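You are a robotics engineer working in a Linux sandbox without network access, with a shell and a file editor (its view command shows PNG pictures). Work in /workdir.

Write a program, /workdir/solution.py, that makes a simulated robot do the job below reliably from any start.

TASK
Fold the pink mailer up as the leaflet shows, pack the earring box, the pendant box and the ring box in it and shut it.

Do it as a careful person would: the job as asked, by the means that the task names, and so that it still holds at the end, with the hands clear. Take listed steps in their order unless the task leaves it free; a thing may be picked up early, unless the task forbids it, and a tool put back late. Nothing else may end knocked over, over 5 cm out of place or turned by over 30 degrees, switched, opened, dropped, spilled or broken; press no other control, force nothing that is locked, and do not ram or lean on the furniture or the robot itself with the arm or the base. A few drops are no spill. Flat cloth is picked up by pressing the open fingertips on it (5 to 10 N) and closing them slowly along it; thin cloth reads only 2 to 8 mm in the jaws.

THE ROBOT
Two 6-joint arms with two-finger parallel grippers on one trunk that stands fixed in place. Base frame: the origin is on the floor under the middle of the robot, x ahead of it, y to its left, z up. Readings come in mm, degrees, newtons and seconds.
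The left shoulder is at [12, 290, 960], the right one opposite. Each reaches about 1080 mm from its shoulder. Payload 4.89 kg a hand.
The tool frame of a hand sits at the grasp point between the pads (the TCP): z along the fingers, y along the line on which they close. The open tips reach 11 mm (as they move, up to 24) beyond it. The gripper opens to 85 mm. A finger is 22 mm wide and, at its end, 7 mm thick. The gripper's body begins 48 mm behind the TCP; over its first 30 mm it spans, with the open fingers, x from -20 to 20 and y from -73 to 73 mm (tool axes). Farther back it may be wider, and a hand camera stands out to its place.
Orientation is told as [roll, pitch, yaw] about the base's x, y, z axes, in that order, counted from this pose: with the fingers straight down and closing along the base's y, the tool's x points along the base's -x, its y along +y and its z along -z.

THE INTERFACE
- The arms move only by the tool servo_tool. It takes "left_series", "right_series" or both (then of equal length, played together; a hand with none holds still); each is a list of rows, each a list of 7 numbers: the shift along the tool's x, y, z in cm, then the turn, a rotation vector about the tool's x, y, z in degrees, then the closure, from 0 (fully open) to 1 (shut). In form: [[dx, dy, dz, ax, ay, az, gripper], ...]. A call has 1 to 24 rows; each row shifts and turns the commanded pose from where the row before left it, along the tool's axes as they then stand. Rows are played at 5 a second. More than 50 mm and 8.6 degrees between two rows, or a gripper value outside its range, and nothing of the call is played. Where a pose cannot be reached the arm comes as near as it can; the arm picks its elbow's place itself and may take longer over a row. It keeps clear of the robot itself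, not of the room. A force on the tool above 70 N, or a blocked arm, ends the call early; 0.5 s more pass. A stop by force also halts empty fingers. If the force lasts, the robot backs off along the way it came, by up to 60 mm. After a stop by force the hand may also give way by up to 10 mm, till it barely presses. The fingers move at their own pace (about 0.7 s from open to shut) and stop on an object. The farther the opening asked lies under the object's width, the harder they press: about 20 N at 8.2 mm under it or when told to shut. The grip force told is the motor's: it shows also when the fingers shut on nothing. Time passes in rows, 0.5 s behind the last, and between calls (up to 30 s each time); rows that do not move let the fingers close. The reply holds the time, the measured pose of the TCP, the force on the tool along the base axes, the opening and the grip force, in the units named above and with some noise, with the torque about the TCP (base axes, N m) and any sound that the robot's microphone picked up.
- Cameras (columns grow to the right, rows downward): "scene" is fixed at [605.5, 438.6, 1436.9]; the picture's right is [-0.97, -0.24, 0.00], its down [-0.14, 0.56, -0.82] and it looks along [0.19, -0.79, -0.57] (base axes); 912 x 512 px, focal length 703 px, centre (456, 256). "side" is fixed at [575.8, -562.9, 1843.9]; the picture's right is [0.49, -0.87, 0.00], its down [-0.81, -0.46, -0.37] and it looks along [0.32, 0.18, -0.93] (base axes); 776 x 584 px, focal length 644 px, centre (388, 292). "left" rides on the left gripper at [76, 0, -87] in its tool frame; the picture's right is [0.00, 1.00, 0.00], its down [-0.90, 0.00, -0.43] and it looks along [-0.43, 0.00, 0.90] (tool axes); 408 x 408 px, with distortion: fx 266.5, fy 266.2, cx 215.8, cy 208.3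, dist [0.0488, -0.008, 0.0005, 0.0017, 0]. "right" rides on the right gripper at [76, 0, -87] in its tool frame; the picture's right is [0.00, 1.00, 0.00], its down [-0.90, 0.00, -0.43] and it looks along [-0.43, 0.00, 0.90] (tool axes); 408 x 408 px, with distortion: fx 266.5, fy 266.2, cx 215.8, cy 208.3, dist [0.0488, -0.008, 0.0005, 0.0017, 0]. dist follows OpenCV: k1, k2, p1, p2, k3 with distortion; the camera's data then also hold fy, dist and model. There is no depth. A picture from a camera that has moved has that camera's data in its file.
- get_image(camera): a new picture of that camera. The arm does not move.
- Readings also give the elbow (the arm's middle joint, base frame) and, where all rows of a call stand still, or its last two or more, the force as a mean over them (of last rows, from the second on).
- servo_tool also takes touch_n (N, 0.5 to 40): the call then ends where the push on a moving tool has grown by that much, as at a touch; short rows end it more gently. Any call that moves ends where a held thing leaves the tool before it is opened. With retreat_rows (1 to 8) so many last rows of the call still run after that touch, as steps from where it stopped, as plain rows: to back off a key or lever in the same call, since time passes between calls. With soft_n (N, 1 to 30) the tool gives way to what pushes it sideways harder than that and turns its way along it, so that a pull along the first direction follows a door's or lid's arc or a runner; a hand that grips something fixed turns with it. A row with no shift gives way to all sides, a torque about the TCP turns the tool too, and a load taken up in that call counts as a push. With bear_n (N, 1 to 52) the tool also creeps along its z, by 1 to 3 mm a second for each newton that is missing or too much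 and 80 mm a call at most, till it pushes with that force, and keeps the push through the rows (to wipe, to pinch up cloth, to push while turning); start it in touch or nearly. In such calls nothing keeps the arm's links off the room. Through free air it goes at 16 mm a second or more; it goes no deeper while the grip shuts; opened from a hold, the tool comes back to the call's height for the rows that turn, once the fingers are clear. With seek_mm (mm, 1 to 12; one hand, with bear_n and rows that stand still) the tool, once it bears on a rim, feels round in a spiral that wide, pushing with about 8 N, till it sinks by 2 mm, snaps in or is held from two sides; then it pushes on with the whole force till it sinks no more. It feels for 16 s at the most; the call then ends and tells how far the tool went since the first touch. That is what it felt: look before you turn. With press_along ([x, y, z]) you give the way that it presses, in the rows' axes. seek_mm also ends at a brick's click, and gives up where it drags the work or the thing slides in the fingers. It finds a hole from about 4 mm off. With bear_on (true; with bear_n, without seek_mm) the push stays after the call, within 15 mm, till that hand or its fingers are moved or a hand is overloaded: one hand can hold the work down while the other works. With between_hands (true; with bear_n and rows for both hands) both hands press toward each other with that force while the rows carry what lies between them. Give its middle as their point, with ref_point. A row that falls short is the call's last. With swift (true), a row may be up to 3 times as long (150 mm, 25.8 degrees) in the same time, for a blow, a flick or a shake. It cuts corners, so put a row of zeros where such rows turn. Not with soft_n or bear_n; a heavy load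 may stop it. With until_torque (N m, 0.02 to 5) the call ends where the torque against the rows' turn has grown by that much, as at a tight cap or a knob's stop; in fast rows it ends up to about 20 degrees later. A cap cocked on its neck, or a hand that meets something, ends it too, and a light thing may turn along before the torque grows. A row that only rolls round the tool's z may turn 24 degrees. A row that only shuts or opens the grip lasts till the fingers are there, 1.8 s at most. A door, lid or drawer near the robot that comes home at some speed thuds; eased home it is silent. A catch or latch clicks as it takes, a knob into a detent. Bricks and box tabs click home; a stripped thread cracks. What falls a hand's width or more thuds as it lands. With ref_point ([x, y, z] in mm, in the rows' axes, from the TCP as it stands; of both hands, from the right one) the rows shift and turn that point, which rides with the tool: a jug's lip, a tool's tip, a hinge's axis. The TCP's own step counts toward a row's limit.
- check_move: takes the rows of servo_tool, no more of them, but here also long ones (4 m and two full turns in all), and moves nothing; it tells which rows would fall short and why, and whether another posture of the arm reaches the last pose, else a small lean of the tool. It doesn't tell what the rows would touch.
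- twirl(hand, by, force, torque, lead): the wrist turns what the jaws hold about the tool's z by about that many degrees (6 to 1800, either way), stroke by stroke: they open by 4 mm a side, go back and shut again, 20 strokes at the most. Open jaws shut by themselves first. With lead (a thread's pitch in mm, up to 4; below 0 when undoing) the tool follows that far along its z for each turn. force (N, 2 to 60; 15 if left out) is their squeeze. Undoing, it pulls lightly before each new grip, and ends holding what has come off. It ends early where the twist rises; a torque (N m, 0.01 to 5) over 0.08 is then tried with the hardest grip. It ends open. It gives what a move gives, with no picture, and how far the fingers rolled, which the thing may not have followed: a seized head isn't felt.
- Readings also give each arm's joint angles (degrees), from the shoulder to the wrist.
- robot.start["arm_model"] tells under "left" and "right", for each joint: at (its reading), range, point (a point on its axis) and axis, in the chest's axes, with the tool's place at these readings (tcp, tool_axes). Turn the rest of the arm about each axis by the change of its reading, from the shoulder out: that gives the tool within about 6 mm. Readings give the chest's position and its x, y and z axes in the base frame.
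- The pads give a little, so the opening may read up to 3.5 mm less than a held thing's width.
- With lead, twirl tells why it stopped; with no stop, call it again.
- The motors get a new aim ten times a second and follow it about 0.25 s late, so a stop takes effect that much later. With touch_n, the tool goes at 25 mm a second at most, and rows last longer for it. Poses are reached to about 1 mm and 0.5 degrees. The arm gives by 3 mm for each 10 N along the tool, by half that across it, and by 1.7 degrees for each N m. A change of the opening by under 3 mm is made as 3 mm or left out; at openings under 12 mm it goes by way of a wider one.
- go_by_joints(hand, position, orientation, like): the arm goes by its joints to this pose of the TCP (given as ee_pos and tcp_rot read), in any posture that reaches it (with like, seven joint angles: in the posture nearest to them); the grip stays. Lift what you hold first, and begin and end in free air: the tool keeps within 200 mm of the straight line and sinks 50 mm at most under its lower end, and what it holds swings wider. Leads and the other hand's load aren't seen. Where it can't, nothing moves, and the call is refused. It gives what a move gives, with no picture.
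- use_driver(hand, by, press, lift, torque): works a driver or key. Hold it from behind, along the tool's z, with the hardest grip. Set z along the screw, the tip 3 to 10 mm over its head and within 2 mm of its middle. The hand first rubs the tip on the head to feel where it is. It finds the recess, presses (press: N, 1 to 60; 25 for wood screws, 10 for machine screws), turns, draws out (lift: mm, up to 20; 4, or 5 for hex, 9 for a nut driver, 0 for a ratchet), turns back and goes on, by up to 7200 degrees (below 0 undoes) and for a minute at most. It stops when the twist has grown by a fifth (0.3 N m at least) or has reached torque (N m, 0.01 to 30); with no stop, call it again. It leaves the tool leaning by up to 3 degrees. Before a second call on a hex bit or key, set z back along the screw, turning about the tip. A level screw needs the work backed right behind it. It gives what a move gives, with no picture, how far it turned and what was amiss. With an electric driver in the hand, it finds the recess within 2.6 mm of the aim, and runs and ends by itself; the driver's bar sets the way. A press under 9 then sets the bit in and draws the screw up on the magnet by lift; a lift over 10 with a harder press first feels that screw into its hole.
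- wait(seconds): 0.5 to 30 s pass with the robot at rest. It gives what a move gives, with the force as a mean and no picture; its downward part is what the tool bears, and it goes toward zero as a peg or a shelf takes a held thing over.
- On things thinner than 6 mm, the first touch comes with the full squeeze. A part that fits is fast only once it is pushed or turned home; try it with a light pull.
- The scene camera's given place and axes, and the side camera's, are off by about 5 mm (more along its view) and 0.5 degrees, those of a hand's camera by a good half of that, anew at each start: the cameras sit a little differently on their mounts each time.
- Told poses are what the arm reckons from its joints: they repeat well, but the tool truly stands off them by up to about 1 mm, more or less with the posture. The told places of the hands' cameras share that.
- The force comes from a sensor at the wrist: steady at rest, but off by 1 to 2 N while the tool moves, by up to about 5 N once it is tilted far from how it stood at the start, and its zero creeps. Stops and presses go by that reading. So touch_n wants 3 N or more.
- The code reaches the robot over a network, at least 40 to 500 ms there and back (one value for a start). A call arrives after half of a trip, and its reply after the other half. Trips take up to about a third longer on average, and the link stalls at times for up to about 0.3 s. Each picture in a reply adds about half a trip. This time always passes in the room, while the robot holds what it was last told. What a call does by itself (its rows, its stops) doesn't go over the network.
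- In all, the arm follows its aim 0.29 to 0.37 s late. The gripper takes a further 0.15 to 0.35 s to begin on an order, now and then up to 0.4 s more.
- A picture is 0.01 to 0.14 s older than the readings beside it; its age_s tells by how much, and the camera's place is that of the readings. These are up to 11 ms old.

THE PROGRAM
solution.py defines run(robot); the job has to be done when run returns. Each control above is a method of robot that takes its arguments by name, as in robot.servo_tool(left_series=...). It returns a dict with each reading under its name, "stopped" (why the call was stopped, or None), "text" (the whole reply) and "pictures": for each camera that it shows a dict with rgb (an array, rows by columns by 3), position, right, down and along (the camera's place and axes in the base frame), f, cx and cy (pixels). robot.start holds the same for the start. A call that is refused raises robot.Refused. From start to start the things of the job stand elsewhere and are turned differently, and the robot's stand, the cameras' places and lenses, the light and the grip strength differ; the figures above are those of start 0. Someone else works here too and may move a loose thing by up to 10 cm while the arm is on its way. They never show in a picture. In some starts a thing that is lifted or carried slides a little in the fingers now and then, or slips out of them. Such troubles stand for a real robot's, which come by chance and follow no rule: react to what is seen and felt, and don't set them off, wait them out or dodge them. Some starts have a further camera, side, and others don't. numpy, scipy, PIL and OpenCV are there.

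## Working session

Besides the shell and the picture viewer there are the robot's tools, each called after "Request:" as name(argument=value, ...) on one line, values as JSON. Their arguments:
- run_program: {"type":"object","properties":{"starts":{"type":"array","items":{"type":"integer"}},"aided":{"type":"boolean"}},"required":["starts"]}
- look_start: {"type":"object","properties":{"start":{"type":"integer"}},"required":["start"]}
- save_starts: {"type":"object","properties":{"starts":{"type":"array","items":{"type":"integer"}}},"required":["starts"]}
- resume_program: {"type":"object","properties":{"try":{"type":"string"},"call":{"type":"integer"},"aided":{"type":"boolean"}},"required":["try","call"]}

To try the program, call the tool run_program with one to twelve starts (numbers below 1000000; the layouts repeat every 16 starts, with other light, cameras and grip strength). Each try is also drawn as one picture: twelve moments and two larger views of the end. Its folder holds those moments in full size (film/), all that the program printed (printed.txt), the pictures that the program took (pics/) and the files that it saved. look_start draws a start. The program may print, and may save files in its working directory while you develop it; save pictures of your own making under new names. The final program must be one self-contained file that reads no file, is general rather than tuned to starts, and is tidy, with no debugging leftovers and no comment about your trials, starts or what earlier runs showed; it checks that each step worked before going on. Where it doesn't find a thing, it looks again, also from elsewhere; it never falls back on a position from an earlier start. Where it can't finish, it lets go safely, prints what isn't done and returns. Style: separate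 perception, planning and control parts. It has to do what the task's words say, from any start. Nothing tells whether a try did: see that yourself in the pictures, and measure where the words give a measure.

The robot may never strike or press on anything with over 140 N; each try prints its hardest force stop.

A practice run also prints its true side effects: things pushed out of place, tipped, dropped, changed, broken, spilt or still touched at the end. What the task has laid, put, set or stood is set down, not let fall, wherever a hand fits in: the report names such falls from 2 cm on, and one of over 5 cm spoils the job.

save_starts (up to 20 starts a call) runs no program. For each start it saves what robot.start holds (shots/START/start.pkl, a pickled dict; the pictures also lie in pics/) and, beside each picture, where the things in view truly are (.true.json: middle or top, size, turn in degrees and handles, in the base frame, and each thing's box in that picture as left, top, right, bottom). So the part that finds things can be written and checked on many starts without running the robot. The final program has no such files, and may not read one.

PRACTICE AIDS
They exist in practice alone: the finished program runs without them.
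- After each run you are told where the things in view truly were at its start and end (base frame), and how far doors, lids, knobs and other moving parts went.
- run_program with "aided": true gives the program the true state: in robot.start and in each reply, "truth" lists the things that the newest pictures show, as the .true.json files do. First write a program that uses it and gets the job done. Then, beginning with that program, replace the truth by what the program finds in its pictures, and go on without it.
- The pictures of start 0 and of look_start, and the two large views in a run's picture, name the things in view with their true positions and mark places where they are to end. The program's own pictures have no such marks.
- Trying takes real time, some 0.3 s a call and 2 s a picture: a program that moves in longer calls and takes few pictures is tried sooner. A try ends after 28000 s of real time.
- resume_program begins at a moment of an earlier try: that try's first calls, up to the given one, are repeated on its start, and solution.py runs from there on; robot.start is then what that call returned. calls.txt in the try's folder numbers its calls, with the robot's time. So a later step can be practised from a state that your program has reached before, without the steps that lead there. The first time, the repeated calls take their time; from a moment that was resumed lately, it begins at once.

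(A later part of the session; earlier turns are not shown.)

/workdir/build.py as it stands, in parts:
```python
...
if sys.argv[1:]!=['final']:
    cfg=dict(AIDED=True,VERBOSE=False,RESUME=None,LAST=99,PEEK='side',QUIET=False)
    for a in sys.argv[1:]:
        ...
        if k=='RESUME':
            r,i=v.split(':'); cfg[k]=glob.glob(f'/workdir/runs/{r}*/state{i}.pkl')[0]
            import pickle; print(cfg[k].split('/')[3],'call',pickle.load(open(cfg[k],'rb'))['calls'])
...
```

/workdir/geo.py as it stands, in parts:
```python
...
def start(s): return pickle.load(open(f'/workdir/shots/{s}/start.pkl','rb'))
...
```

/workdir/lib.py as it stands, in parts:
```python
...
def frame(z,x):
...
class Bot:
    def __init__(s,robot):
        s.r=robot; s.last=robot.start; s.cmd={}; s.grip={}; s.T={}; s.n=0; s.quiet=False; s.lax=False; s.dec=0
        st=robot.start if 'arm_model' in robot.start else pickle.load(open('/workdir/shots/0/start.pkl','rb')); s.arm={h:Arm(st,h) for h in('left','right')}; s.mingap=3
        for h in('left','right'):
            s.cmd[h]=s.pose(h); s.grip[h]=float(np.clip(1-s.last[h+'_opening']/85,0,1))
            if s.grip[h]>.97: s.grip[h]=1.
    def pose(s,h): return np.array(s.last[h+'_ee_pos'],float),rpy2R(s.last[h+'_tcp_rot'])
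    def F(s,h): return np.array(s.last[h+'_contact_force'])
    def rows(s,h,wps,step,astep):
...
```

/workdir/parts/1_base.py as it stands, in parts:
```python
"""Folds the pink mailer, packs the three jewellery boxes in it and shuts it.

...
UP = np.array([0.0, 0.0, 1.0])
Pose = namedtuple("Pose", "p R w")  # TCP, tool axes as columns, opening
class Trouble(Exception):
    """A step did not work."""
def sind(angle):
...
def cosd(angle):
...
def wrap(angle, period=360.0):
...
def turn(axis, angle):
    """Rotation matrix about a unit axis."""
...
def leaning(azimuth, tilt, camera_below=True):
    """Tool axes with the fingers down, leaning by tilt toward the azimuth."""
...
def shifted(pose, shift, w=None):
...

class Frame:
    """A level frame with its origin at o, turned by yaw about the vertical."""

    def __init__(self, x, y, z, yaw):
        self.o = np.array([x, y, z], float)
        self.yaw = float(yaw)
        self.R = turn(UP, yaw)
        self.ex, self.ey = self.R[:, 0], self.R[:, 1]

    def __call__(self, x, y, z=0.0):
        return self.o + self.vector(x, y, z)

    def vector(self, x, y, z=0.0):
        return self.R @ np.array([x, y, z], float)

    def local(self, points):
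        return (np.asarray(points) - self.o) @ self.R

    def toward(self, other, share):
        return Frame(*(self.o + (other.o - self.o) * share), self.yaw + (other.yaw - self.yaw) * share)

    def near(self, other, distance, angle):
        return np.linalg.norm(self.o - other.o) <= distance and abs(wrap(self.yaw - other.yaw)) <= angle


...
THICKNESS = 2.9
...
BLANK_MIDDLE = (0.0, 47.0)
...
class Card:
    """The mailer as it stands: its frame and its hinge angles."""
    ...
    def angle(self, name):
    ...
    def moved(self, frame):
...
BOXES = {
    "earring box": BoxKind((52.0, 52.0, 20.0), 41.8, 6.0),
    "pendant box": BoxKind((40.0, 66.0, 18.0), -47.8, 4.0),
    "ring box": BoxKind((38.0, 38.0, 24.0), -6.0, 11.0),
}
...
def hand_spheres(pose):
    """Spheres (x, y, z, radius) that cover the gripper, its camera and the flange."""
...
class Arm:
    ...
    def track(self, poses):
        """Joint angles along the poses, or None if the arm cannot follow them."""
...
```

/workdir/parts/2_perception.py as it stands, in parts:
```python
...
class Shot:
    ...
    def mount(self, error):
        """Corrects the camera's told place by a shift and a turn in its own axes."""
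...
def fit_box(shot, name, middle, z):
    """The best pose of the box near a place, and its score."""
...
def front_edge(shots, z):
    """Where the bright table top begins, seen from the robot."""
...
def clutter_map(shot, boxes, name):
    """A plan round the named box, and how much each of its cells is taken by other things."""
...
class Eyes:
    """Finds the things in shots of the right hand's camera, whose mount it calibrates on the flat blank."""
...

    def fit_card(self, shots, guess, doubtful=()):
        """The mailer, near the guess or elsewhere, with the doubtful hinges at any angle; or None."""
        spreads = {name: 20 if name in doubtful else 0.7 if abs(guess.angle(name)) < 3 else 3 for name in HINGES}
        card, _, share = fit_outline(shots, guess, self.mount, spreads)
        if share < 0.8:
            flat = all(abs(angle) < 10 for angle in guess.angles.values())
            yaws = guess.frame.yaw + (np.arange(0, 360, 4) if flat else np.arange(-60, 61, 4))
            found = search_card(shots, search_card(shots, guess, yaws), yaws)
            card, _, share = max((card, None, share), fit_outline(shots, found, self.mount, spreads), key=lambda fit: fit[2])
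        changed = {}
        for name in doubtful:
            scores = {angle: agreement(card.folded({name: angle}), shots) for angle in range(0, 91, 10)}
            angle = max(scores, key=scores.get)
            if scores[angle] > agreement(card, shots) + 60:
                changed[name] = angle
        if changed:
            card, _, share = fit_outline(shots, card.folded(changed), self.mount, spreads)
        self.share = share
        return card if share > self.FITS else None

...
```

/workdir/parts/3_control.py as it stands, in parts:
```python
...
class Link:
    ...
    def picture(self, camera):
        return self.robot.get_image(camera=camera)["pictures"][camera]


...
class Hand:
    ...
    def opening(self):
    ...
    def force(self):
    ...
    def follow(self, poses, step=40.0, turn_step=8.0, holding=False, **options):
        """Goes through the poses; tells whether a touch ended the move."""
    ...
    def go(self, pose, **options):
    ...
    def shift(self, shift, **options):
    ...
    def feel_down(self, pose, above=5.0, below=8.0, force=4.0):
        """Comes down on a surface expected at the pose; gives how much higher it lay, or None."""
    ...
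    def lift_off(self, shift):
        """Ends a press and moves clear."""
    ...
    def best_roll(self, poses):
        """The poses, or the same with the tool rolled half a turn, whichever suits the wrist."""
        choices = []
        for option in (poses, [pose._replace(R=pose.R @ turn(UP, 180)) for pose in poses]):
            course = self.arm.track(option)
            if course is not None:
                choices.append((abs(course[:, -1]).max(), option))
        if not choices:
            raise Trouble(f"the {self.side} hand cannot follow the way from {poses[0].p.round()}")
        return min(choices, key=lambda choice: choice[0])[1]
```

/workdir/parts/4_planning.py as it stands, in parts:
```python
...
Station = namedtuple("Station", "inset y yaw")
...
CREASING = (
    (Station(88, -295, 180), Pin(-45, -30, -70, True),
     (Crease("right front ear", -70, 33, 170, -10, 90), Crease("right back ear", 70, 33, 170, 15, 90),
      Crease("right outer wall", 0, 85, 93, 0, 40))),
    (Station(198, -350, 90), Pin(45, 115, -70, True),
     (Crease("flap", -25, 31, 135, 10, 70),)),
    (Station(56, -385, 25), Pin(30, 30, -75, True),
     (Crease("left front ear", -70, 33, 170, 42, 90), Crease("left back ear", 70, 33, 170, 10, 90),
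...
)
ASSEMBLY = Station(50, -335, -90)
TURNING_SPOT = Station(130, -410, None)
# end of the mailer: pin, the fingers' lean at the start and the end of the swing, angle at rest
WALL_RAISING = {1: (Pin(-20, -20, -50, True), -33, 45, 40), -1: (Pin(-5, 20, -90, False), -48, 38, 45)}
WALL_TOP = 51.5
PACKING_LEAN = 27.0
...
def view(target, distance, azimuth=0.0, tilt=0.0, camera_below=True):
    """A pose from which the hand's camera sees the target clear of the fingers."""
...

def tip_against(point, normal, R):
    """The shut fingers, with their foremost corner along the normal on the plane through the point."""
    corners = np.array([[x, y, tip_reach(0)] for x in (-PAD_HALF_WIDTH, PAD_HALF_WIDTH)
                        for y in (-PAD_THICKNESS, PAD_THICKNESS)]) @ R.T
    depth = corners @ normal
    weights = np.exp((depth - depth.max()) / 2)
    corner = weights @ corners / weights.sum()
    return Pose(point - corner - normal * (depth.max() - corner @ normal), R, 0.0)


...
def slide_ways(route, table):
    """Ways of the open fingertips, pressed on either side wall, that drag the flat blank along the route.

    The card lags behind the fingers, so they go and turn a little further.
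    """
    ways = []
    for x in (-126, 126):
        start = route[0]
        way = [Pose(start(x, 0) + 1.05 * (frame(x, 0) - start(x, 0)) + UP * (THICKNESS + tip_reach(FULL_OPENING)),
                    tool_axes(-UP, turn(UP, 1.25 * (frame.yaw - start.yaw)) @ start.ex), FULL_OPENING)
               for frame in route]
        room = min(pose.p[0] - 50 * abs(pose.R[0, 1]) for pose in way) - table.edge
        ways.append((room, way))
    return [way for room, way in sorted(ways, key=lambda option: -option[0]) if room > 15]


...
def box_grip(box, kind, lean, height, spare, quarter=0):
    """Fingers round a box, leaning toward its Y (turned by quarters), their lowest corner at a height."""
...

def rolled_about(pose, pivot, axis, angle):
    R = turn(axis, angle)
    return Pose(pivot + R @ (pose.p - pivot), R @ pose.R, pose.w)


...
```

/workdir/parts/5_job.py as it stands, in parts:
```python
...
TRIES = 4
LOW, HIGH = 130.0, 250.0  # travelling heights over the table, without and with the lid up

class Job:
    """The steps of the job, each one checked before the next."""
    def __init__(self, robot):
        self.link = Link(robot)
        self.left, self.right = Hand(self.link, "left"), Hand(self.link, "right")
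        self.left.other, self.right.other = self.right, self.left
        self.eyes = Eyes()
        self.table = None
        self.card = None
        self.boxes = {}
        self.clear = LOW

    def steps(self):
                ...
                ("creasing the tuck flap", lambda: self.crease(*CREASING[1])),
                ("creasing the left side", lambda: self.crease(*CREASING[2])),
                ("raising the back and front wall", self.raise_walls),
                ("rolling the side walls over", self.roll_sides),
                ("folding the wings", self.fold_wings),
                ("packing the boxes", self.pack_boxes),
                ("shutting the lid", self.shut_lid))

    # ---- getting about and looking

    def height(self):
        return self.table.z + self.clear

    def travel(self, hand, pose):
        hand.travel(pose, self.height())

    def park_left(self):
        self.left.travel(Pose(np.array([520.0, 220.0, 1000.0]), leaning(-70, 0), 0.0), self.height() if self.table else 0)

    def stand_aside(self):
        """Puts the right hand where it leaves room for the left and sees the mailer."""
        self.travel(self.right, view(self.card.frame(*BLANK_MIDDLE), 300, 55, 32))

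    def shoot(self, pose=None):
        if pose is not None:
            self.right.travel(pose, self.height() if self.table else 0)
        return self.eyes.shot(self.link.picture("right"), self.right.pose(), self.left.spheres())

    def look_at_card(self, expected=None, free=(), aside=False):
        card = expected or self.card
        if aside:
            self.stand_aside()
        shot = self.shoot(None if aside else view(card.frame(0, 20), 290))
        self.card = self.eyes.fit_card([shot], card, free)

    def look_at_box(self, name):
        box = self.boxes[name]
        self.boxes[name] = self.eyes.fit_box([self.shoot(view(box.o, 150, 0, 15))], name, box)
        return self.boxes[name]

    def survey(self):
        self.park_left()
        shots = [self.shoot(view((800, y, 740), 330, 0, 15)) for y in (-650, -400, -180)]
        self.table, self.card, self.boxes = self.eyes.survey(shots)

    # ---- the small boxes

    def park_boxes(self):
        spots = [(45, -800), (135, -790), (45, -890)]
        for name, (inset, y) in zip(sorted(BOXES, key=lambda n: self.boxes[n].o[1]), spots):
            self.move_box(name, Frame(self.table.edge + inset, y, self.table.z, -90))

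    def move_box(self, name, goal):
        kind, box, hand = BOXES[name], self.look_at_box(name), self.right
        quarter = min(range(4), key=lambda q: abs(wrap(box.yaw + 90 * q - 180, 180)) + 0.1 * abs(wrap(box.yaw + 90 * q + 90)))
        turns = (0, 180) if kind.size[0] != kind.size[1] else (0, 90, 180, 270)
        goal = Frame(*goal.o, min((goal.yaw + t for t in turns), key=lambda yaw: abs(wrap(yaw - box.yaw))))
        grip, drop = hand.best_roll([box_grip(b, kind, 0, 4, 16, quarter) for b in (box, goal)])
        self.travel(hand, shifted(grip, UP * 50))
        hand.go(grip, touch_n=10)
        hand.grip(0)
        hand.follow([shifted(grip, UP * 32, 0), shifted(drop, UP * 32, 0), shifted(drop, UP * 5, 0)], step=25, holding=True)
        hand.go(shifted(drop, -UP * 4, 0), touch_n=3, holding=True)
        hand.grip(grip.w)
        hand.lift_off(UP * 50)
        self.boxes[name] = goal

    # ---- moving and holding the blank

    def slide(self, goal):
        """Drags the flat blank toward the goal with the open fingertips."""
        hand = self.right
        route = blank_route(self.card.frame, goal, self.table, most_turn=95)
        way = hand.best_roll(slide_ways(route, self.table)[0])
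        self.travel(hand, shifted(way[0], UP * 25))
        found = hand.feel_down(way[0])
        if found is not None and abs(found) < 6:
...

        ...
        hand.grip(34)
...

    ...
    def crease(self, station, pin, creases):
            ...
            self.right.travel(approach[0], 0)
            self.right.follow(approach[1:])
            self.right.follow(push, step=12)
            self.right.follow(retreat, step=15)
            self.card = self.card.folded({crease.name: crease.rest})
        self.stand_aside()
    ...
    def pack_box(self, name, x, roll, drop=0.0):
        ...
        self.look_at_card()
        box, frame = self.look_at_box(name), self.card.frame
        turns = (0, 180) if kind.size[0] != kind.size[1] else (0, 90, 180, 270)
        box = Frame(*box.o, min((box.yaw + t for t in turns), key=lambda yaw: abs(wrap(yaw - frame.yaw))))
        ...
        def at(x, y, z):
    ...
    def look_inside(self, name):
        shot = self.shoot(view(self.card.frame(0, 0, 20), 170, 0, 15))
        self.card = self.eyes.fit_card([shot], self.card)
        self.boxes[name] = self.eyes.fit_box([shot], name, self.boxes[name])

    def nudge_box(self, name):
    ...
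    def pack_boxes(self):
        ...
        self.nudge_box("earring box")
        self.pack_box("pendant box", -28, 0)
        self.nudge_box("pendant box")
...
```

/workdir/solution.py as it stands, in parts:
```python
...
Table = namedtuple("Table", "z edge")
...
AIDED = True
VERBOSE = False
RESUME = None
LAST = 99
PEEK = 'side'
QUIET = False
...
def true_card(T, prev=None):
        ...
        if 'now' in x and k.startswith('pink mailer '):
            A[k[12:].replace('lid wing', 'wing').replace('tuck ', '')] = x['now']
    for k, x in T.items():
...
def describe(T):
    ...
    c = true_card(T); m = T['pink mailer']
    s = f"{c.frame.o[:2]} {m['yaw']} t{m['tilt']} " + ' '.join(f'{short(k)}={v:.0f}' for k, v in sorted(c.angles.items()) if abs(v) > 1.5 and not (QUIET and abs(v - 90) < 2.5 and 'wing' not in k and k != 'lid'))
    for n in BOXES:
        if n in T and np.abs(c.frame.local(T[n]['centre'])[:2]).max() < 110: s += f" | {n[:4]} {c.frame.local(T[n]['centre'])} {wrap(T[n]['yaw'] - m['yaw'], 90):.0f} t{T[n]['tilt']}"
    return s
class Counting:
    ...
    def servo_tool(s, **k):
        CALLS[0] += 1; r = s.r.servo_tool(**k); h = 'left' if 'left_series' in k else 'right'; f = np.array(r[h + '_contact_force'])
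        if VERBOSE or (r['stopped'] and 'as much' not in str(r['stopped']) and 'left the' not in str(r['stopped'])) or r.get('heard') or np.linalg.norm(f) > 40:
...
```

```bash
cd /workdir && python3 - <<'EOF'
p='parts/4_planning.py'; s=open(p).read()
s=s.replace('''def tip_against(point''','''def table_views(z):
    """Views that cover the table before the right arm, first from high up and then from nearer."""
    rows = ((715, 340), (830, 240), (680, 240))
    return [view((x, y, z), distance) for i, (x, distance) in enumerate(rows) for y in (-640, -410, -180)[::(-1) ** i]]


def calibration_views(blank):
    middle = blank.frame(*BLANK_MIDDLE)
    return [view(middle, *way) for way in ((190, -75, 10), (290, 0, 0), (190, 80, 10), (300, 55, 32))]


def card_views(card, aside):
    """Views of the mailer; those from aside leave room for the left hand."""
    middle = card.frame(*BLANK_MIDDLE)
    from_aside = [view(middle, *way) for way in ((300, 55, 32), (330, 85, 35), (380, 35, 30))]
    return from_aside if aside else [view(card.frame(0, 20), 290)] + from_aside


def tip_against(point''')
s=s.replace('''def rolled_about(''','''def like_yaws(box, kind, yaw):
    """The box's frame, told with the turn nearest to the yaw among those that look the same."""
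    period = 90 if kind.size[0] == kind.size[1] else 180
    return Frame(*box.o, yaw + wrap(box.yaw - yaw, period))


def parking_spots(table, blank):
    """Places for the small boxes that are clear of the blank, now and while it is worked on."""
    rim = np.array([blank.frame(*point) for points, _ in RIMS.values() for point in points])
    spots = [Frame(table.edge + inset, y, table.z, ASSEMBLY.yaw)
             for y in (-745, -660, -830) for inset in (55, 140, 225)]
    return [spot for spot in spots if np.linalg.norm(rim - spot.o, axis=1).min() > 55
            and np.linalg.norm(spot.o[:2] - SHOULDER) < 930]


def parking_moves(box, kind, spot, clutter):
    """Pairs of a grip and a set-down, those first that keep the hand best clear of other things."""
    plan, taken = clutter
    goal = like_yaws(spot, kind, box.yaw)
    ring = np.array([[cosd(angle), sind(angle)] for angle in range(0, 360, 45)])
    moves = []
    for quarter in range(4):
        for lean in (0, 18, 32):
            for roll in (0, 180):
                grip, drop = (rolled(box_grip(frame, kind, lean, 4, 14, quarter), roll) for frame in (box, goal))
                spheres = hand_spheres(grip)
                under = plan.at(taken, spheres[:, None, :2] + spheres[:, None, 3:] * ring).mean(axis=1)
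                lowness = np.interp(spheres[:, 2] - spheres[:, 3] - box.o[2], (20, 30, 70, 85), (1, 0.4, 0.2, 0))
                twist = 2 + grip.R[0, 0] + drop.R[0, 0]
                moves.append(((under * lowness * spheres[:, 3]).sum() + 0.1 * lean + 0.5 * twist, grip, drop))
    return [move[1:] for move in sorted(moves, key=lambda move: move[0])]


def rolled_about(''')
s=s.replace('''WALL_TOP = 51.5''','''SHOULDER = (12.0, -290.0)
WALL_TOP = 51.5''')
s=s.replace("Station(88, -295, 180)","Station(93, -295, 180)").replace("Station(198, -350, 90)","Station(203, -350, 90)").replace("Station(56, -385, 25)","Station(61, -385, 25)").replace("Station(50, -335, -90)","Station(55, -335, -90)").replace("Station(130, -410, None)","Station(135, -410, None)").replace("if room > 15]","if room > 20]")
open(p,'w').write(s)
p='parts/1_base.py'; s=open(p).read()
s=s.replace('''class Frame:''','''def rolled(pose, angle):
    return Pose(pose.p, pose.R @ turn(UP, angle), pose.w)


class Frame:''')
open(p,'w').write(s)
p='parts/3_control.py'; s=open(p).read()
s=s.replace("[pose._replace(R=pose.R @ turn(UP, 180)) for pose in poses]","[rolled(pose, 180) for pose in poses]")
open(p,'w').write(s)

p='parts/5_job.py'; s=open(p).read()
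a=s.index('    # ---- getting about and looking'); b=s.index('    # ---- moving and holding the blank')
s=s[:a]+'''    # ---- getting about and looking

    def travel(self, hand, pose):
        hand.travel(pose, self.table.z + self.clear)

    def park_left(self):
        self.travel(self.left, Pose(np.array([520.0, 220.0, self.table.z + 260]), leaning(-70, 0), 0.0))

    def stand_aside(self):
        """Puts the right hand where it leaves room for the left and sees the mailer."""
        self.travel(self.right, card_views(self.card, aside=True)[0])

    def shoot(self, pose=None):
        if pose is not None:
            self.travel(self.right, pose)
        spheres = np.vstack([hand_spheres(self.right.pose()), self.left.spheres()])
        return self.eyes.shot(self.link.picture("right"), spheres)

    def shots(self, views):
        """Shots from those of the views that the arm reaches, taken as they are asked for."""
        return (self.shoot(pose) for pose in views if self.right.arm.track([pose]) is not None)

    def look_at_card(self, expected=None, doubtful=(), aside=False):
        """Finds the mailer afresh, from several sides if need be."""
        expected = expected or self.card
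        for shot in self.shots(card_views(expected, aside)):
            card = self.eyes.fit_card([shot], expected, doubtful)
            if card:
                self.card = card
                return
        raise Trouble("the mailer is not to be seen")

    def look_at_box(self, name):
        """Finds a box afresh, near its last place or anywhere on the table; gives the close shot of it."""
        for _ in range(TRIES):
            last = self.boxes.get(name)
            near = [view(last.o, distance, 0, 12) for distance in (180, 300)] if last else []
            for shot in self.shots(near + table_views(self.table.z)):
                box = self.eyes.find_box([shot], name, self.table.z)
                if box:
                    self.boxes[name] = box
                    if last and box.near(last, 25, 180):
                        return shot
                    break
        raise Trouble(f"the {name} is not to be seen")

    def find_blank(self):
        shots = []
        for shot in self.shots(table_views(self.table.z)):
            shots.append(shot)
            self.card = len(shots) % 3 == 0 and self.eyes.find_blank(shots[-3:], self.table.z)
            if self.card:
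                return shots
        raise Trouble("the mailer is not to be seen")

    def feel_table(self):
        pose = tip_against(self.card.frame(0, 20, THICKNESS), -UP, leaning(0, 0))
        self.travel(self.right, shifted(pose, UP * 50))
        found = self.right.feel_down(pose, above=25, below=25)
        if found is None:
            raise Trouble("the table is not to be felt")
        self.right.shift(UP * 4)
        found = self.right.feel_down(shifted(pose, UP * found), above=3, below=3, step=1.0) or 0.0 + found
        self.right.lift_off(UP * 30)
        return self.card.frame.o[2] + found

    def survey(self):
        """Finds the table, the blank and the boxes, and calibrates the camera on the blank."""
        self.park_left()
        for _ in range(TRIES):
            overview = self.find_blank()
            z = self.feel_table()
            shots = list(self.shots(calibration_views(self.card)))
            self.card = self.eyes.calibrate(shots, self.card.moved(Frame(*self.card.frame.o[:2], z, self.card.frame.yaw)))
            if self.card:
                break
        else:
            raise Trouble("the camera could not be calibrated on the mailer")
        for shot in overview:
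            shot.mount(self.eyes.mount)
        self.table = Table(z, front_edge(overview, z))
        found = {name: self.eyes.find_box(overview, name, z) for name in BOXES}
        self.boxes = {name: box for name, box in found.items() if box}

    # ---- the small boxes

    def take_box(self, name, grip):
        """Takes the box if it still stands where the grip was planned for; tells whether it is held."""
        hand, planned = self.right, self.boxes[name]
        self.travel(hand, shifted(grip, UP * 55))
        box = self.eyes.find_box([self.shoot()], name, planned.o[2])
        if not box or not like_yaws(box, BOXES[name], planned.yaw).near(planned, 3, 4):
            self.boxes[name] = box or planned
            return False
        if not hand.go(grip, touch_n=8) and abs(hand.grip(0) + 1.5 - min(BOXES[name].size[:2], key=lambda size: abs(size - grip.w + 14))) < 3.5:
            return True
        self.let_go(grip.w)
        return False

    def let_go(self, w):
        self.right.grip(w)
        self.right.lift_off(UP * 55)

    def park_box(self, name, spot):
        hand = self.right
        for _ in range(2 * TRIES):
            shot = self.look_at_box(name)
            if like_yaws(self.boxes[name], BOXES[name], spot.yaw).near(spot, 15, 15):
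                return
            moves = parking_moves(self.boxes[name], BOXES[name], spot, clutter_map(shot, self.boxes, name))
            grip, drop = next((move for move in moves if hand.arm.track(
                [shifted(pose, UP * height) for pose in move for height in (55, 0)]) is not None), (None, None))
            if grip is None:
                raise Trouble(f"the {name} is out of reach")
            if not self.take_box(name, grip):
                continue
            try:
                hand.follow([shifted(grip, UP * 30, 0), shifted(drop, UP * 30, 0), shifted(drop, UP * 6, 0)],
                            step=25, holding=True)
                hand.go(shifted(drop, -UP * 4, 0), touch_n=3, holding=True)
                self.boxes[name] = spot
            except Slipped:
                self.boxes[name] = Frame(*hand.aim.p[:2], self.table.z, 0)
            self.let_go(grip.w)
        raise Trouble(f"the {name} could not be put aside")

    def park_boxes(self):
        for name in BOXES.keys() - self.boxes.keys():
            self.look_at_box(name)
        spots = parking_spots(self.table, self.card)
        if len(spots) < len(BOXES):
            raise Trouble("there is no room for the boxes")
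        for name, spot in zip(sorted(BOXES, key=lambda name: self.boxes[name].o[1]), spots):
            self.park_box(name, spot)

'''+s[b:]
s=s.replace('''        found = self.right.feel_down(shifted(pose, UP * found), above=3, below=3, step=1.0) or 0.0 + found
''','').replace("        self.right.shift(UP * 4)\n","")
s=s.replace("        self.table = None\n","        self.table = Table(LIKELY_TABLE_HEIGHT, None)\n")
s=s.replace("LOW, HIGH =","LIKELY_TABLE_HEIGHT = 750.0\nLOW, HIGH =")
s=s.replace("free=","doubtful=")
open(p,'w').write(s)
EOF
cat > parts/dev.py <<'EOF'

# ---------------------------------------------------------------- development only
import pickle, os, sys, traceback, time
np.set_printoptions(suppress=True, precision=1, linewidth=160)
CALLS = [0]; TRUTH = {}; REC = []
def short(n): return ''.join(w[0] for w in n.split()) if ' ' in n else n
def things(r):
    t = r.get('truth', []); return t['things'] if isinstance(t, dict) else t
def true_card(T, prev=None):
    m = T['pink mailer']; A = dict(prev.angles) if prev else {}
    fr = Frame(m['centre'][0], m['centre'][1], 740, m['yaw'])
    for k, x in T.items():
        if 'now' in x and k.startswith('pink mailer '):
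            A[k[12:].replace('lid wing', 'wing').replace('tuck ', '')] = x['now']
    for k, x in T.items():
        if k.endswith(' ear') and k.startswith('pink mailer'):
            w = k.split()[3] + ' wall'; sg = 1 if 'back' in k else -1; a = np.array(x['axis']) * (1 if 'left' in k else -1) * sg
            if 'pink mailer ' + w not in T: A[w] = math.degrees(math.atan2(a[2], sg * a @ fr.ey))
    return Card(fr, A)
def describe(T, est=None, doubtful=()):
    if 'pink mailer' not in T: return ''
    c = true_card(T); m = T['pink mailer']
    s = f"{c.frame.o[:2]} {m['yaw']} t{m['tilt']} "
    if est: s += f"err {c.frame.local(est.frame.o)[:2]} {wrap(est.frame.yaw - c.frame.yaw):.1f} "
    s += ' '.join(f'{short(k)}={v:.0f}' + (f'({est.angle(k):.0f})' if est and (k in doubtful or abs(est.angle(k) - v) > 4) else '') for k, v in sorted(c.angles.items())
                  if k in doubtful or (est and abs(est.angle(k) - v) > 4) or (not QUIET and abs(v) > 1.5))
    for n in BOXES:
        if n in T and np.abs(c.frame.local(T[n]['centre'])[:2]).max() < 100: s += f" | {n[:4]} {c.frame.local(T[n]['centre'])} {wrap(T[n]['yaw'] - m['yaw'], 90):.0f} t{T[n]['tilt']}"
    return s
class Counting:
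    def __init__(s, r): s.r = r; s.start = r.start; s.Refused = r.Refused
    def servo_tool(s, **k):
        CALLS[0] += 1; r = s.r.servo_tool(**k); h = 'left' if 'left_series' in k else 'right'; f = np.array(r[h + '_contact_force'])
        if VERBOSE or (r['stopped'] and 'as much' not in str(r['stopped'])) or r.get('heard') or np.linalg.norm(f) > 45:
            print(' ', CALLS[0], h[0], np.array(r[h + '_ee_pos']), 'F', f, 'o', r[h + '_opening'], str(r['stopped'] or '')[:70], r.get('heard') or '')
        return r
    def get_image(s, **k):
        CALLS[0] += 1; r = s.r.get_image(**k); TRUTH.clear(); TRUTH.update({x['name']: x for x in things(r)}); return r
def dump_card(c): return c and (c.frame.o, c.frame.yaw, dict(c.angles))
class DevEyes(Eyes):
    def shot(s, pic, spheres):
        x = Eyes.shot(s, pic, spheres); x.rec = dict(pic=pic, spheres=spheres, mount=s.mount, truth=dict(TRUTH), call=CALLS[0], line=[f.name for f in traceback.extract_stack()[-7:-1]]); REC.append(x.rec); return x
    def calibrate(s, shots, card):
        c = Eyes.calibrate(s, shots, card); print(CALLS[0], 'calib z %.1f' % card.frame.o[2], s.mount[:3], np.round(s.mount[3:], 2).tolist(), describe(TRUTH, c)); return c
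    def fit_card(s, shots, guess, doubtful=()):
        c = Eyes.fit_card(s, shots, guess, doubtful); shots[-1].rec.update(guess=dump_card(guess), doubtful=doubtful, n=len(shots), card=dump_card(c))
        print(CALLS[0], 'card %.2f' % s.share, describe(TRUTH, c, doubtful) if TRUTH else c and (c.frame.o[:2], round(c.frame.yaw, 1), {k: round(c.angle(k)) for k in doubtful}))
        if AIDED and 'pink mailer' in TRUTH:
            t = true_card(TRUTH, guess); return Card(t.frame, {**guess.angles, **{k: t.angle(k) for k in doubtful}})
        return c
    def find_box(s, shots, name, z, *a):
        b = Eyes.find_box(s, shots, name, z, *a); shots[-1].rec.update(box=name); x = next((h.rec['truth'][name] for h in shots[::-1] if name in h.rec['truth']), None)
        e = b and x and (b.o[:2] - x['centre'][:2], round(wrap(b.yaw - x['yaw'], 90), 1))
        if VERBOSE or not b or s.score < 0.6 or (e and (np.linalg.norm(e[0]) > 1.3 or abs(e[1]) > 2)): print(CALLS[0], name[:4], '%.2f' % s.score, b and b.o[:2], e, x and x['tilt'])
        return b
def peek(s):
    s.link.picture(PEEK); print(CALLS[0], 'peek', describe(TRUTH, None, PEEKAT), 'F', s.right.force(), s.right.opening())
Job.peek = peek
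def run(robot):
    robot = Counting(robot); first = 0
    if RESUME:
        st = pickle.load(open(RESUME, 'rb')); robot.start = {**st['start'], **robot.start}
    job = Job(robot); job.eyes = DevEyes()
    if RESUME:
        first, CALLS[0] = st['i'], st['calls']; job.table = Table(*st['table']); job.clear = st['clear']
        job.card = st['card'] and Card(Frame(*st['card'][0], st['card'][1]), st['card'][2]); job.boxes = {n: Frame(*o, y) for n, (o, y) in st['boxes'].items()}
        job.eyes.__dict__.update(st['eyes'])
        for h, a in zip((job.left, job.right), st['aims']): h.aim = Pose(*a)
    try:
        for i, (name, step) in enumerate(job.steps()):
            if i < first: continue
            pickle.dump(dict(i=i, calls=CALLS[0], table=tuple(job.table), clear=job.clear, card=dump_card(job.card), eyes=job.eyes.__dict__,
                             boxes={n: (b.o, b.yaw) for n, b in job.boxes.items()}, aims=[tuple(h.aim) for h in (job.left, job.right)], start={k: v for k, v in robot.start.items() if k not in ('pictures', 'truth')}), open(f'state{i}.pkl', 'wb'))
            if i > LAST: break
            print('==', i, name, 'call', CALLS[0], job.table.edge if i == 1 else ''); step()
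    except Trouble as e:
        print(CALLS[0], 'TROUBLE', e, [f.name for f in traceback.extract_tb(e.__traceback__)][1:])
    except Exception:
        print(CALLS[0], traceback.format_exc()[-900:])
    pickle.dump(REC, open('rec.pkl', 'wb'))
EOF
sed -i "s/cfg=dict(AIDED=True,VERBOSE=False,RESUME=None,LAST=99,PEEK='side',QUIET=False)/cfg=dict(AIDED=False,VERBOSE=False,RESUME=None,LAST=99,PEEK='side',PEEKAT=('lid','flap'),QUIET=True)/" build.py
python3 build.py LAST=1
```

```text
1637 lines
```

Request:
run_program(starts=[0,5], aided=true)

```text
start 0: the program ran to its end; ended at 118 s after 58 calls; force stops 0; side effects: none; picture: runs/044_start0/film.png
truly, at the start (base frame, mm): pink mailer middle [824.0, -364.0, 741.0], turned -86.0 degrees; earring box middle [960.0, -184.0, 750.0], turned 140.0 degrees; pink mailer inside top [828.0, -364.0, 743.0], turned -86.0 degrees; pendant box middle [887.0, -96.0, 749.0], turned 177.0 degrees; ring box middle [795.0, -104.0, 752.0], turned 12.0 degrees; polish jar middle [755.0, 15.0, 760.0], turned -90.0 degrees; cleaner bottle middle [755.0, -42.0, 773.0], turned -90.0 degrees; pink mailer front wall middle [751.0, -370.0, 741.0], turned to 0.0 degrees (shut 90.0, open 0.0); pink mailer right front ear middle [760.0, -470.0, 741.0], turned to -0.0 degrees (shut 90.0, open 0.0); pink mailer left front ear middle [744.0, -269.0, 741.0], turned to -0.0 degrees (shut 90.0, open 0.0); wax stick middle [813.0, 15.0, 763.0], turned -90.0 degrees; ear back tin middle [817.0, -42.0, 760.0], turned -90.0 degrees; dusting brush middle [865.0, 15.0, 772.0], turned -90.0 degrees; pink mailer right outer wall middle [832.0, -472.0, 741.0], turned to -0.0 degrees (shut 90.0, open 0.0); pink mailer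 left outer wall middle [815.0, -257.0, 741.0], turned to -0.0 degrees (shut 90.0, open 0.0); pink mailer right wall top middle [834.0, -499.0, 741.0], turned to -0.0 degrees (shut 90.0, open 0.0)
truly, at the end (base frame, mm): pink mailer middle [824.0, -364.0, 742.0], turned -86.0 degrees; earring box middle [702.0, -744.0, 750.0], turned 180.0 degrees; pink mailer inside top [828.0, -364.0, 743.0], turned -86.0 degrees; pendant box middle [701.0, -659.0, 749.0], turned 90.0 degrees; ring box middle [787.0, -743.0, 752.0], turned 1.0 degrees; pink mailer right front ear middle [760.0, -470.0, 742.0], turned to 0.0 degrees (shut 90.0, open 0.0); pink mailer right inner wall middle [836.0, -525.0, 742.0], turned to -0.0 degrees (shut 90.0, open 0.0); pink mailer right wall top middle [834.0, -499.0, 742.0], turned to -0.0 degrees (shut 90.0, open 0.0); pink mailer right outer wall middle [832.0, -472.0, 742.0], turned to 0.0 degrees (shut 90.0, open 0.0); pink mailer front wall middle [751.0, -370.0, 742.0], turned to 0.0 degrees (shut 90.0, open 0.0); pink mailer right back ear middle [903.0, -459.0, 742.0], turned to 0.0 degrees (shut 90.0, open 0.0); polish jar middle [755.0, 15.0, 760.0], turned -90.0 degrees; pink mailer right lid wing middle [975.0, -442.0, 742.0], turned to -0.0 degrees (shut 90.0, open 0.0); pink mailer back wall middle [897.0, -359.0, 742.0], turned to 0.0 degrees (shut 90.0, open 0.0); cleaner bottle middle [755.0, -42.0, 773.0], turned -90.0 degrees; wax stick middle [813.0, 15.0, 763.0], turned -90.0 degrees
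truly, parts that move: pink mailer front wall turns from 90 (shut) to 0 (open) degrees: 0 at the start, 0 to 0 on the way, 0 at the end; pink mailer right front ear turns from 90 (shut) to 0 (open) degrees: -0 at the start, -0 to -0 on the way, 0 at the end; pink mailer left front ear turns from 90 (shut) to 0 (open) degrees: -0 at the start, -0 to -0 on the way, 0 at the end; pink mailer right outer wall turns from 90 (shut) to 0 (open) degrees: -0 at the start, -0 to -0 on the way, 0 at the end; pink mailer left outer wall turns from 90 (shut) to 0 (open) degrees: -0 at the start, -0 to -0 on the way, 0 at the end; pink mailer right wall top turns from 90 (shut) to 0 (open) degrees: -0 at the start, -0 to -0 on the way, -0 at the end; pink mailer left wall top turns from 90 (shut) to 0 (open) degrees: -0 at the start, -0 to -0 on the way, -0 at the end; pink mailer right inner wall turns from 90 (shut) to 0 (open) degrees: 0 at the start, 0 to 0 on the way, -0 at the end
== 0 finding the things call 0 
19 calib z 739.2 [1.1 0.8 0.5] [0.07, -0.15, -0.03] [ 824. -364.] -86.0 t0 err [ 2.1 -0.7] 0.5 
19 ring 0.87 [ 795. -106.] (array([ 0., -2.]), 1.0) 0
== 1 clearing the boxes away call 19 646.0
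21 earr 0.69 [ 959.8 -185.8] (array([-0.2, -1.8]), 0.0) 0
32 earr 0.77 [ 700.8 -745.2] (array([-1.2, -1.2]), 0.0) 0
45 ring 0.86 [ 785.8 -744.2] (array([-1.2, -1.2]), 0.0) 0
58 pend 0.76 [ 700.  -660.2] (array([-1. , -1.2]), -0.5) 0

start 5: the program ran to its end; ended at 117 s after 58 calls; force stops 0; side effects: none; picture: runs/044_start5/film.png
truly, at the start (base frame, mm): pink mailer middle [727.0, -462.0, 741.0], turned -44.0 degrees; earring box middle [926.0, -197.0, 750.0], turned 85.0 degrees; pink mailer inside top [729.0, -459.0, 743.0], turned -44.0 degrees; pendant box middle [826.0, -88.0, 749.0], turned -93.0 degrees; ring box middle [796.0, -208.0, 752.0], turned -172.0 degrees; cleaner bottle middle [705.0, -42.0, 773.0], turned -90.0 degrees; polish jar middle [705.0, 15.0, 760.0], turned -90.0 degrees; ear back tin middle [767.0, -42.0, 760.0], turned -90.0 degrees; wax stick middle [763.0, 15.0, 763.0], turned -90.0 degrees; pink mailer left front ear middle [604.0, -443.0, 741.0], turned to -0.0 degrees (shut 90.0, open 0.0); dusting brush middle [815.0, 15.0, 772.0], turned -90.0 degrees; pink mailer left inner wall middle [611.0, -349.0, 741.0], turned to 0.0 degrees (shut 90.0, open 0.0); pink mailer left wall top middle [630.0, -368.0, 741.0], turned to -0.0 degrees (shut 90.0, open 0.0); pink mailer left outer wall middle [650.0, -387.0, 741.0], turned to -0.0 degrees (shut 90.0, open 0.0); buffing block middle [843.0, -42.0, 758.0], turned -90.0 degrees; pink mailer front wall middle [676.0, -514.0, 741.0], turned to 0.0 degrees (shut 90.0, open 0.0)
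truly, at the end (base frame, mm): pink mailer middle [727.0, -462.0, 742.0], turned -44.0 degrees; earring box middle [734.0, -745.0, 750.0], turned 90.0 degrees; pink mailer inside top [729.0, -459.0, 743.0], turned -44.0 degrees; pendant box middle [818.0, -746.0, 749.0], turned -90.0 degrees; ring box middle [650.0, -746.0, 752.0], turned -180.0 degrees; mailer leaflet middle [1006.0, -703.0, 873.0], turned -106.0 degrees; pink mailer right front ear middle [748.0, -584.0, 742.0], turned to 0.0 degrees (shut 90.0, open 0.0); pink mailer right inner wall middle [842.0, -575.0, 742.0], turned to -0.0 degrees (shut 90.0, open 0.0); pink mailer right wall top middle [823.0, -557.0, 742.0], turned to -0.0 degrees (shut 90.0, open 0.0); pink mailer right outer wall middle [803.0, -537.0, 742.0], turned to 0.0 degrees (shut 90.0, open 0.0); pink mailer front wall middle [676.0, -514.0, 742.0], turned to -0.0 degrees (shut 90.0, open 0.0); pink mailer right back ear middle [849.0, -482.0, 742.0], turned to 0.0 degrees (shut 90.0, open 0.0); polish jar middle [705.0, 15.0, 760.0], turned -90.0 degrees; pink mailer back wall middle [778.0, -410.0, 742.0], turned to 0.0 degrees (shut 90.0, open 0.0); pink mailer right lid wing middle [892.0, -421.0, 742.0], turned to -0.0 degrees (shut 90.0, open 0.0); pink mailer left front ear middle [605.0, -443.0, 742.0], turned to 0.0 degrees (shut 90.0, open 0.0)
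truly, parts that move: pink mailer left front ear turns from 90 (shut) to 0 (open) degrees: -0 at the start, -0 to -0 on the way, 0 at the end; pink mailer left inner wall turns from 90 (shut) to 0 (open) degrees: 0 at the start, 0 to 0 on the way, -0 at the end; pink mailer left wall top turns from 90 (shut) to 0 (open) degrees: -0 at the start, -0 to -0 on the way, -0 at the end; pink mailer left outer wall turns from 90 (shut) to 0 (open) degrees: -0 at the start, -0 to -0 on the way, 0 at the end; pink mailer front wall turns from 90 (shut) to 0 (open) degrees: 0 at the start, 0 to 0 on the way, -0 at the end; pink mailer left back ear turns from 90 (shut) to 0 (open) degrees: 0 at the start, 0 to 0 on the way, 0 at the end; pink mailer right front ear turns from 90 (shut) to 0 (open) degrees: -0 at the start, -0 to -0 on the way, 0 at the end; pink mailer right outer wall turns from 90 (shut) to 0 (open) degrees: -0 at the start, -0 to -0 on the way, 0 at the end
== 0 finding the things call 0 
19 calib z 740.6 [ 0.6  0.3 -1.1] [0.0, 0.03, 0.1] [ 727. -462.] -44.0 t0 err [-0.6  0.4] -0.6 
19 ring 0.98 [ 796.8 -206.8] (array([0.8, 1.2]), 0.5) 0
== 1 clearing the boxes away call 19 595.5
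36 earr 0.77 [ 926.  -195.5] (array([0. , 1.5]), 0.5) 0
47 pend 0.96 [826.5 -86.8] (array([0.5, 1.2]), -0.5) 0
49 pend 0.96 [826.5 -86.2] (array([0.5, 1.8]), -0.5) 0
```

```bash
cd /workdir && sed -i 's/self.pack_box("pendant box", -28, 0)/self.pack_box("pendant box", -31, 10)/' parts/5_job.py && python3 - <<'EOF'
p='/workdir/parts/5_job.py'; s=open(p).read()
s=s.replace('''        box, frame = self.look_at_box(name), self.card.frame
''','''        self.look_at_box(name)
        box, frame = self.boxes[name], self.card.frame
''')
s=s.replace('''        self.card = self.eyes.fit_card([shot], self.card)
        self.boxes[name] = self.eyes.fit_box([shot], name, self.boxes[name])
''','''        self.card = self.eyes.fit_card([shot], self.card) or self.card
        self.boxes[name] = self.eyes.find_box([shot], name, self.table.z + THICKNESS)
''')
open(p,'w').write(s)
EOF
python3 build.py RESUME=044_start0:2 LAST=7
```

```text
044_start0 call 58
1638 lines
```

Request:
resume_program(try="044_start0", call=58, aided=true)

```text
start 0: the program ran to its end; ended at 422 s after 129 calls; force stops 0; side effects: none; picture: runs/045_start0/film.png
truly, at the start (base frame, mm): pink mailer middle [824.0, -364.0, 741.0], turned -86.0 degrees; earring box middle [960.0, -184.0, 750.0], turned 140.0 degrees; pink mailer inside top [828.0, -364.0, 743.0], turned -86.0 degrees; pendant box middle [887.0, -96.0, 749.0], turned 177.0 degrees; ring box middle [795.0, -104.0, 752.0], turned 12.0 degrees; polish jar middle [755.0, 15.0, 760.0], turned -90.0 degrees; cleaner bottle middle [755.0, -42.0, 773.0], turned -90.0 degrees; pink mailer front wall middle [751.0, -370.0, 741.0], turned to 0.0 degrees (shut 90.0, open 0.0); pink mailer right front ear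 middle [760.0, -470.0, 741.0], turned to -0.0 degrees (shut 90.0, open 0.0); pink mailer left front ear middle [744.0, -269.0, 741.0], turned to -0.0 degrees (shut 90.0, open 0.0); wax stick middle [813.0, 15.0, 763.0], turned -90.0 degrees; ear back tin middle [817.0, -42.0, 760.0], turned -90.0 degrees; dusting brush middle [865.0, 15.0, 772.0], turned -90.0 degrees; pink mailer right outer wall middle [832.0, -472.0, 741.0], turned to -0.0 degrees (shut 90.0, open 0.0); pink mailer left outer wall middle [815.0, -257.0, 741.0], turned to -0.0 degrees (shut 90.0, open 0.0); pink mailer right wall top middle [834.0, -499.0, 741.0], turned to -0.0 degrees (shut 90.0, open 0.0)
truly, at the end (base frame, mm): pink mailer middle [701.0, -337.0, 741.0], turned -91.0 degrees; earring box middle [702.0, -744.0, 750.0], turned 180.0 degrees; pink mailer inside top [705.0, -338.0, 743.0], turned -91.0 degrees; pendant box middle [701.0, -659.0, 749.0], turned 90.0 degrees; ring box middle [787.0, -743.0, 752.0], turned 1.0 degrees; pink mailer left front ear middle [631.0, -256.0, 762.0], turned to 88.7 degrees (shut 90.0, open 0.0); pink mailer front wall middle [628.0, -336.0, 742.0], turned to 0.1 degrees (shut 90.0, open 0.0); pink mailer left outer wall middle [703.0, -235.0, 756.0], turned to 36.0 degrees (shut 90.0, open 0.0); pink mailer back wall middle [769.0, -339.0, 756.0], turned to 37.8 degrees (shut 90.0, open 0.0); pink mailer left wall top middle [703.0, -213.0, 772.0], turned to 1.0 degrees (shut 90.0, open 0.0); pink mailer left inner wall middle [703.0, -192.0, 788.0], turned to 1.1 degrees (shut 90.0, open 0.0); pink mailer right front ear middle [628.0, -417.0, 762.0], turned to 87.3 degrees (shut 90.0, open 0.0); pink mailer right back ear middle [753.0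, -419.0, 772.0], turned to 88.3 degrees (shut 90.0, open 0.0); pink mailer lid middle [825.0, -340.0, 800.0], turned to 0.1 degrees (shut 90.0, open 0.0); pink mailer left back ear middle [770.0, -238.0, 754.0], turned to -4.4 degrees (shut 90.0, open 0.0); pink mailer right outer wall middle [699.0, -439.0, 757.0], turned to 39.4 degrees (shut 90.0, open 0.0)
truly, parts that move: pink mailer front wall turns from 90 (shut) to 0 (open) degrees: 0 at the start, 0 to 0.4 on the way, 0.1 at the end; pink mailer right front ear turns from 90 (shut) to 0 (open) degrees: -0 at the start, -0 to 168.6 on the way, 87.3 at the end; pink mailer left front ear turns from 90 (shut) to 0 (open) degrees: -0 at the start, -0 to 169.8 on the way, 88.7 at the end; pink mailer right outer wall turns from 90 (shut) to 0 (open) degrees: -0 at the start, -0.1 to 84.2 on the way, 39.4 at the end; pink mailer left outer wall turns from 90 (shut) to 0 (open) degrees: -0 at the start, -0 to 90.5 on the way, 36 at the end; pink mailer right wall top turns from 90 (shut) to 0 (open) degrees: -0 at the start, -0.3 to 7.2 on the way, 1.2 at the end; pink mailer left wall top turns from 90 (shut) to 0 (open) degrees: -0 at the start, -0 to 6.6 on the way, 1 at the end; pink mailer right inner wall turns from 90 (shut) to 0 (open) degrees: 0 at the start, -0.2 to 6.2 on the way, 1.2 at the end
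== 2 creasing the right side call 58 
60 card 1.00 [ 824. -364.] -86.0 t0 err [ 2.1 -0.6] 0.5 
69 card 0.98 [ 733. -312.] -179.0 t0 err [0.2 2.1] -0.4 
76 card 0.99 [ 739. -297.] -179.0 t0 err [0.4 2. ] -0.4 
83 card 0.98 [ 739. -297.] -180.0 t0 err [0.2 2. ] 0.5 
100 card 0.95 [ 744. -298.] -179.0 t0 err [0.1 1.9] -0.1 rbe=88(93) rfe=88(108) row=40(42)
== 3 creasing the tuck flap call 100 
102 card 0.94 [ 744. -298.] -179.0 t0 err [0.2 2. ] -0.2 rbe=88(93) rfe=88(109)
111 card 0.91 [ 852. -349.] 90.0 t0 err [-1.5  0.5] 0.7 rfe=88(109)
118 card 0.83 [ 852. -349.] 90.0 t0 err [-1.  0.] 0.5 rfe=88(108)
127 card 0.94 [ 854. -346.] 92.0 t0 err [-2.2  0.1] -0.1 rfe=88(108)
== 4 creasing the left side call 127 
129 card 0.95 [ 854. -346.] 92.0 t0 err [-2.1  0.2] -0.0 rfe=88(108)
138 card 0.92 [ 709. -385.] 25.0 t0 err [-1.4 -1.4] 0.6 rfe=87(108)
145 card 0.92 [ 709. -386.] 25.0 t0 err [-0.1 -0.6] 0.5 rfe=87(108)
162 card 0.90 [ 710. -386.] 25.0 t0 err [-1.4 -0.9] 0.3 lfe=89(90) low=44(46) rfe=87(108)
== 5 raising the back and front wall call 162 
171 card 0.92 [ 702. -336.] -90.0 t0 err [ 2.3 -0.3] 0.5 rfe=87(108)
178 card 0.89 [ 702. -337.] -90.0 t0 err [-0.4  1. ] 0.2 rfe=87(108)
187 TROUBLE the left hand cannot reach [ 723. -327.  989.] ['raise_walls', 'pin', 'travel', 'travel', 'follow', 'check']
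```

```bash
cd /workdir && ls runs/045_start0 runs/045_start0/pics | head -40; N=3 S=408 python3 show.py 045 right:-5 right:-4 right:-3 right:-2 right:-1; sed -n 85,105p runs/045_start0/calls.txt | cut -c1-200
```

```text
runs/045_start0:
calls.txt
film
film.png
pics
printed.txt
rec.pkl
solution.py
state2.pkl
state3.pkl
state4.pkl
state5.pkl

runs/045_start0/pics:
076_right.json
076_right.png
078_right.json
078_right.png
090_right.json
090_right.png
098_right.json
098_right.png
107_right.json
107_right.png
128_right.json
128_right.png
130_right.json
130_right.png
141_right.json
141_right.png
149_right.json
149_right.png
159_right.json
159_right.png
161_right.json
161_right.png
171_right.json
171_right.png
179_right.json
179_right.png
85 177.2 s servo_tool
86 182.0 s servo_tool
87 184.6 s servo_tool
88 186.5 s servo_tool
89 188.3 s servo_tool
90 193.1 s servo_tool
91 195.9 s servo_tool
92 197.7 s servo_tool
93 199.4 s servo_tool
94 204.2 s servo_tool
95 207.2 s servo_tool
96 210.6 s servo_tool
97 212.0 s servo_tool
98 216.4 s servo_tool
99 220.3 s servo_tool
100 220.4 s get_image
101 222.0 s servo_tool
102 222.1 s get_image
103 226.0 s servo_tool
104 227.2 s servo_tool
105 229.0 s servo_tool
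```

View /workdir/pics/a.png

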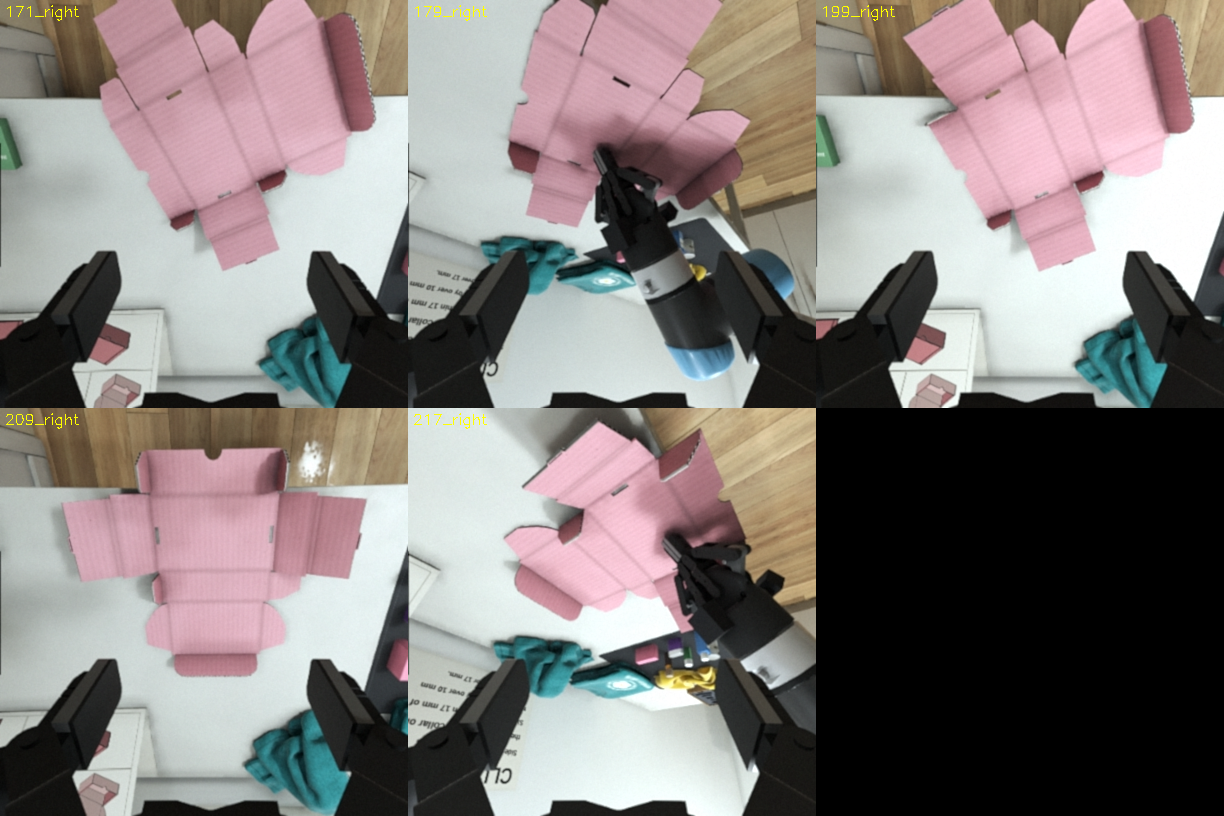

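```bash
cd /workdir && python3 - <<'EOF'
p='/workdir/parts/5_job.py'; s=open(p).read()
s=s.replace('''            self.right.follow(approach[1:])
            self.right.follow(push, step=12)
            self.right.follow(retreat, step=15)
''','''            self.right.follow(approach[1:]); self.peek()
            self.right.follow(push, step=12); self.peek()
            self.right.follow(retreat, step=15); self.peek()
''')
open(p,'w').write(s)
EOF
python3 build.py RESUME=045_start0:4 LAST=4 "PEEKAT=('left back ear','left front ear','left outer wall')"
```

```text
045_start0 call 127
1638 lines
```

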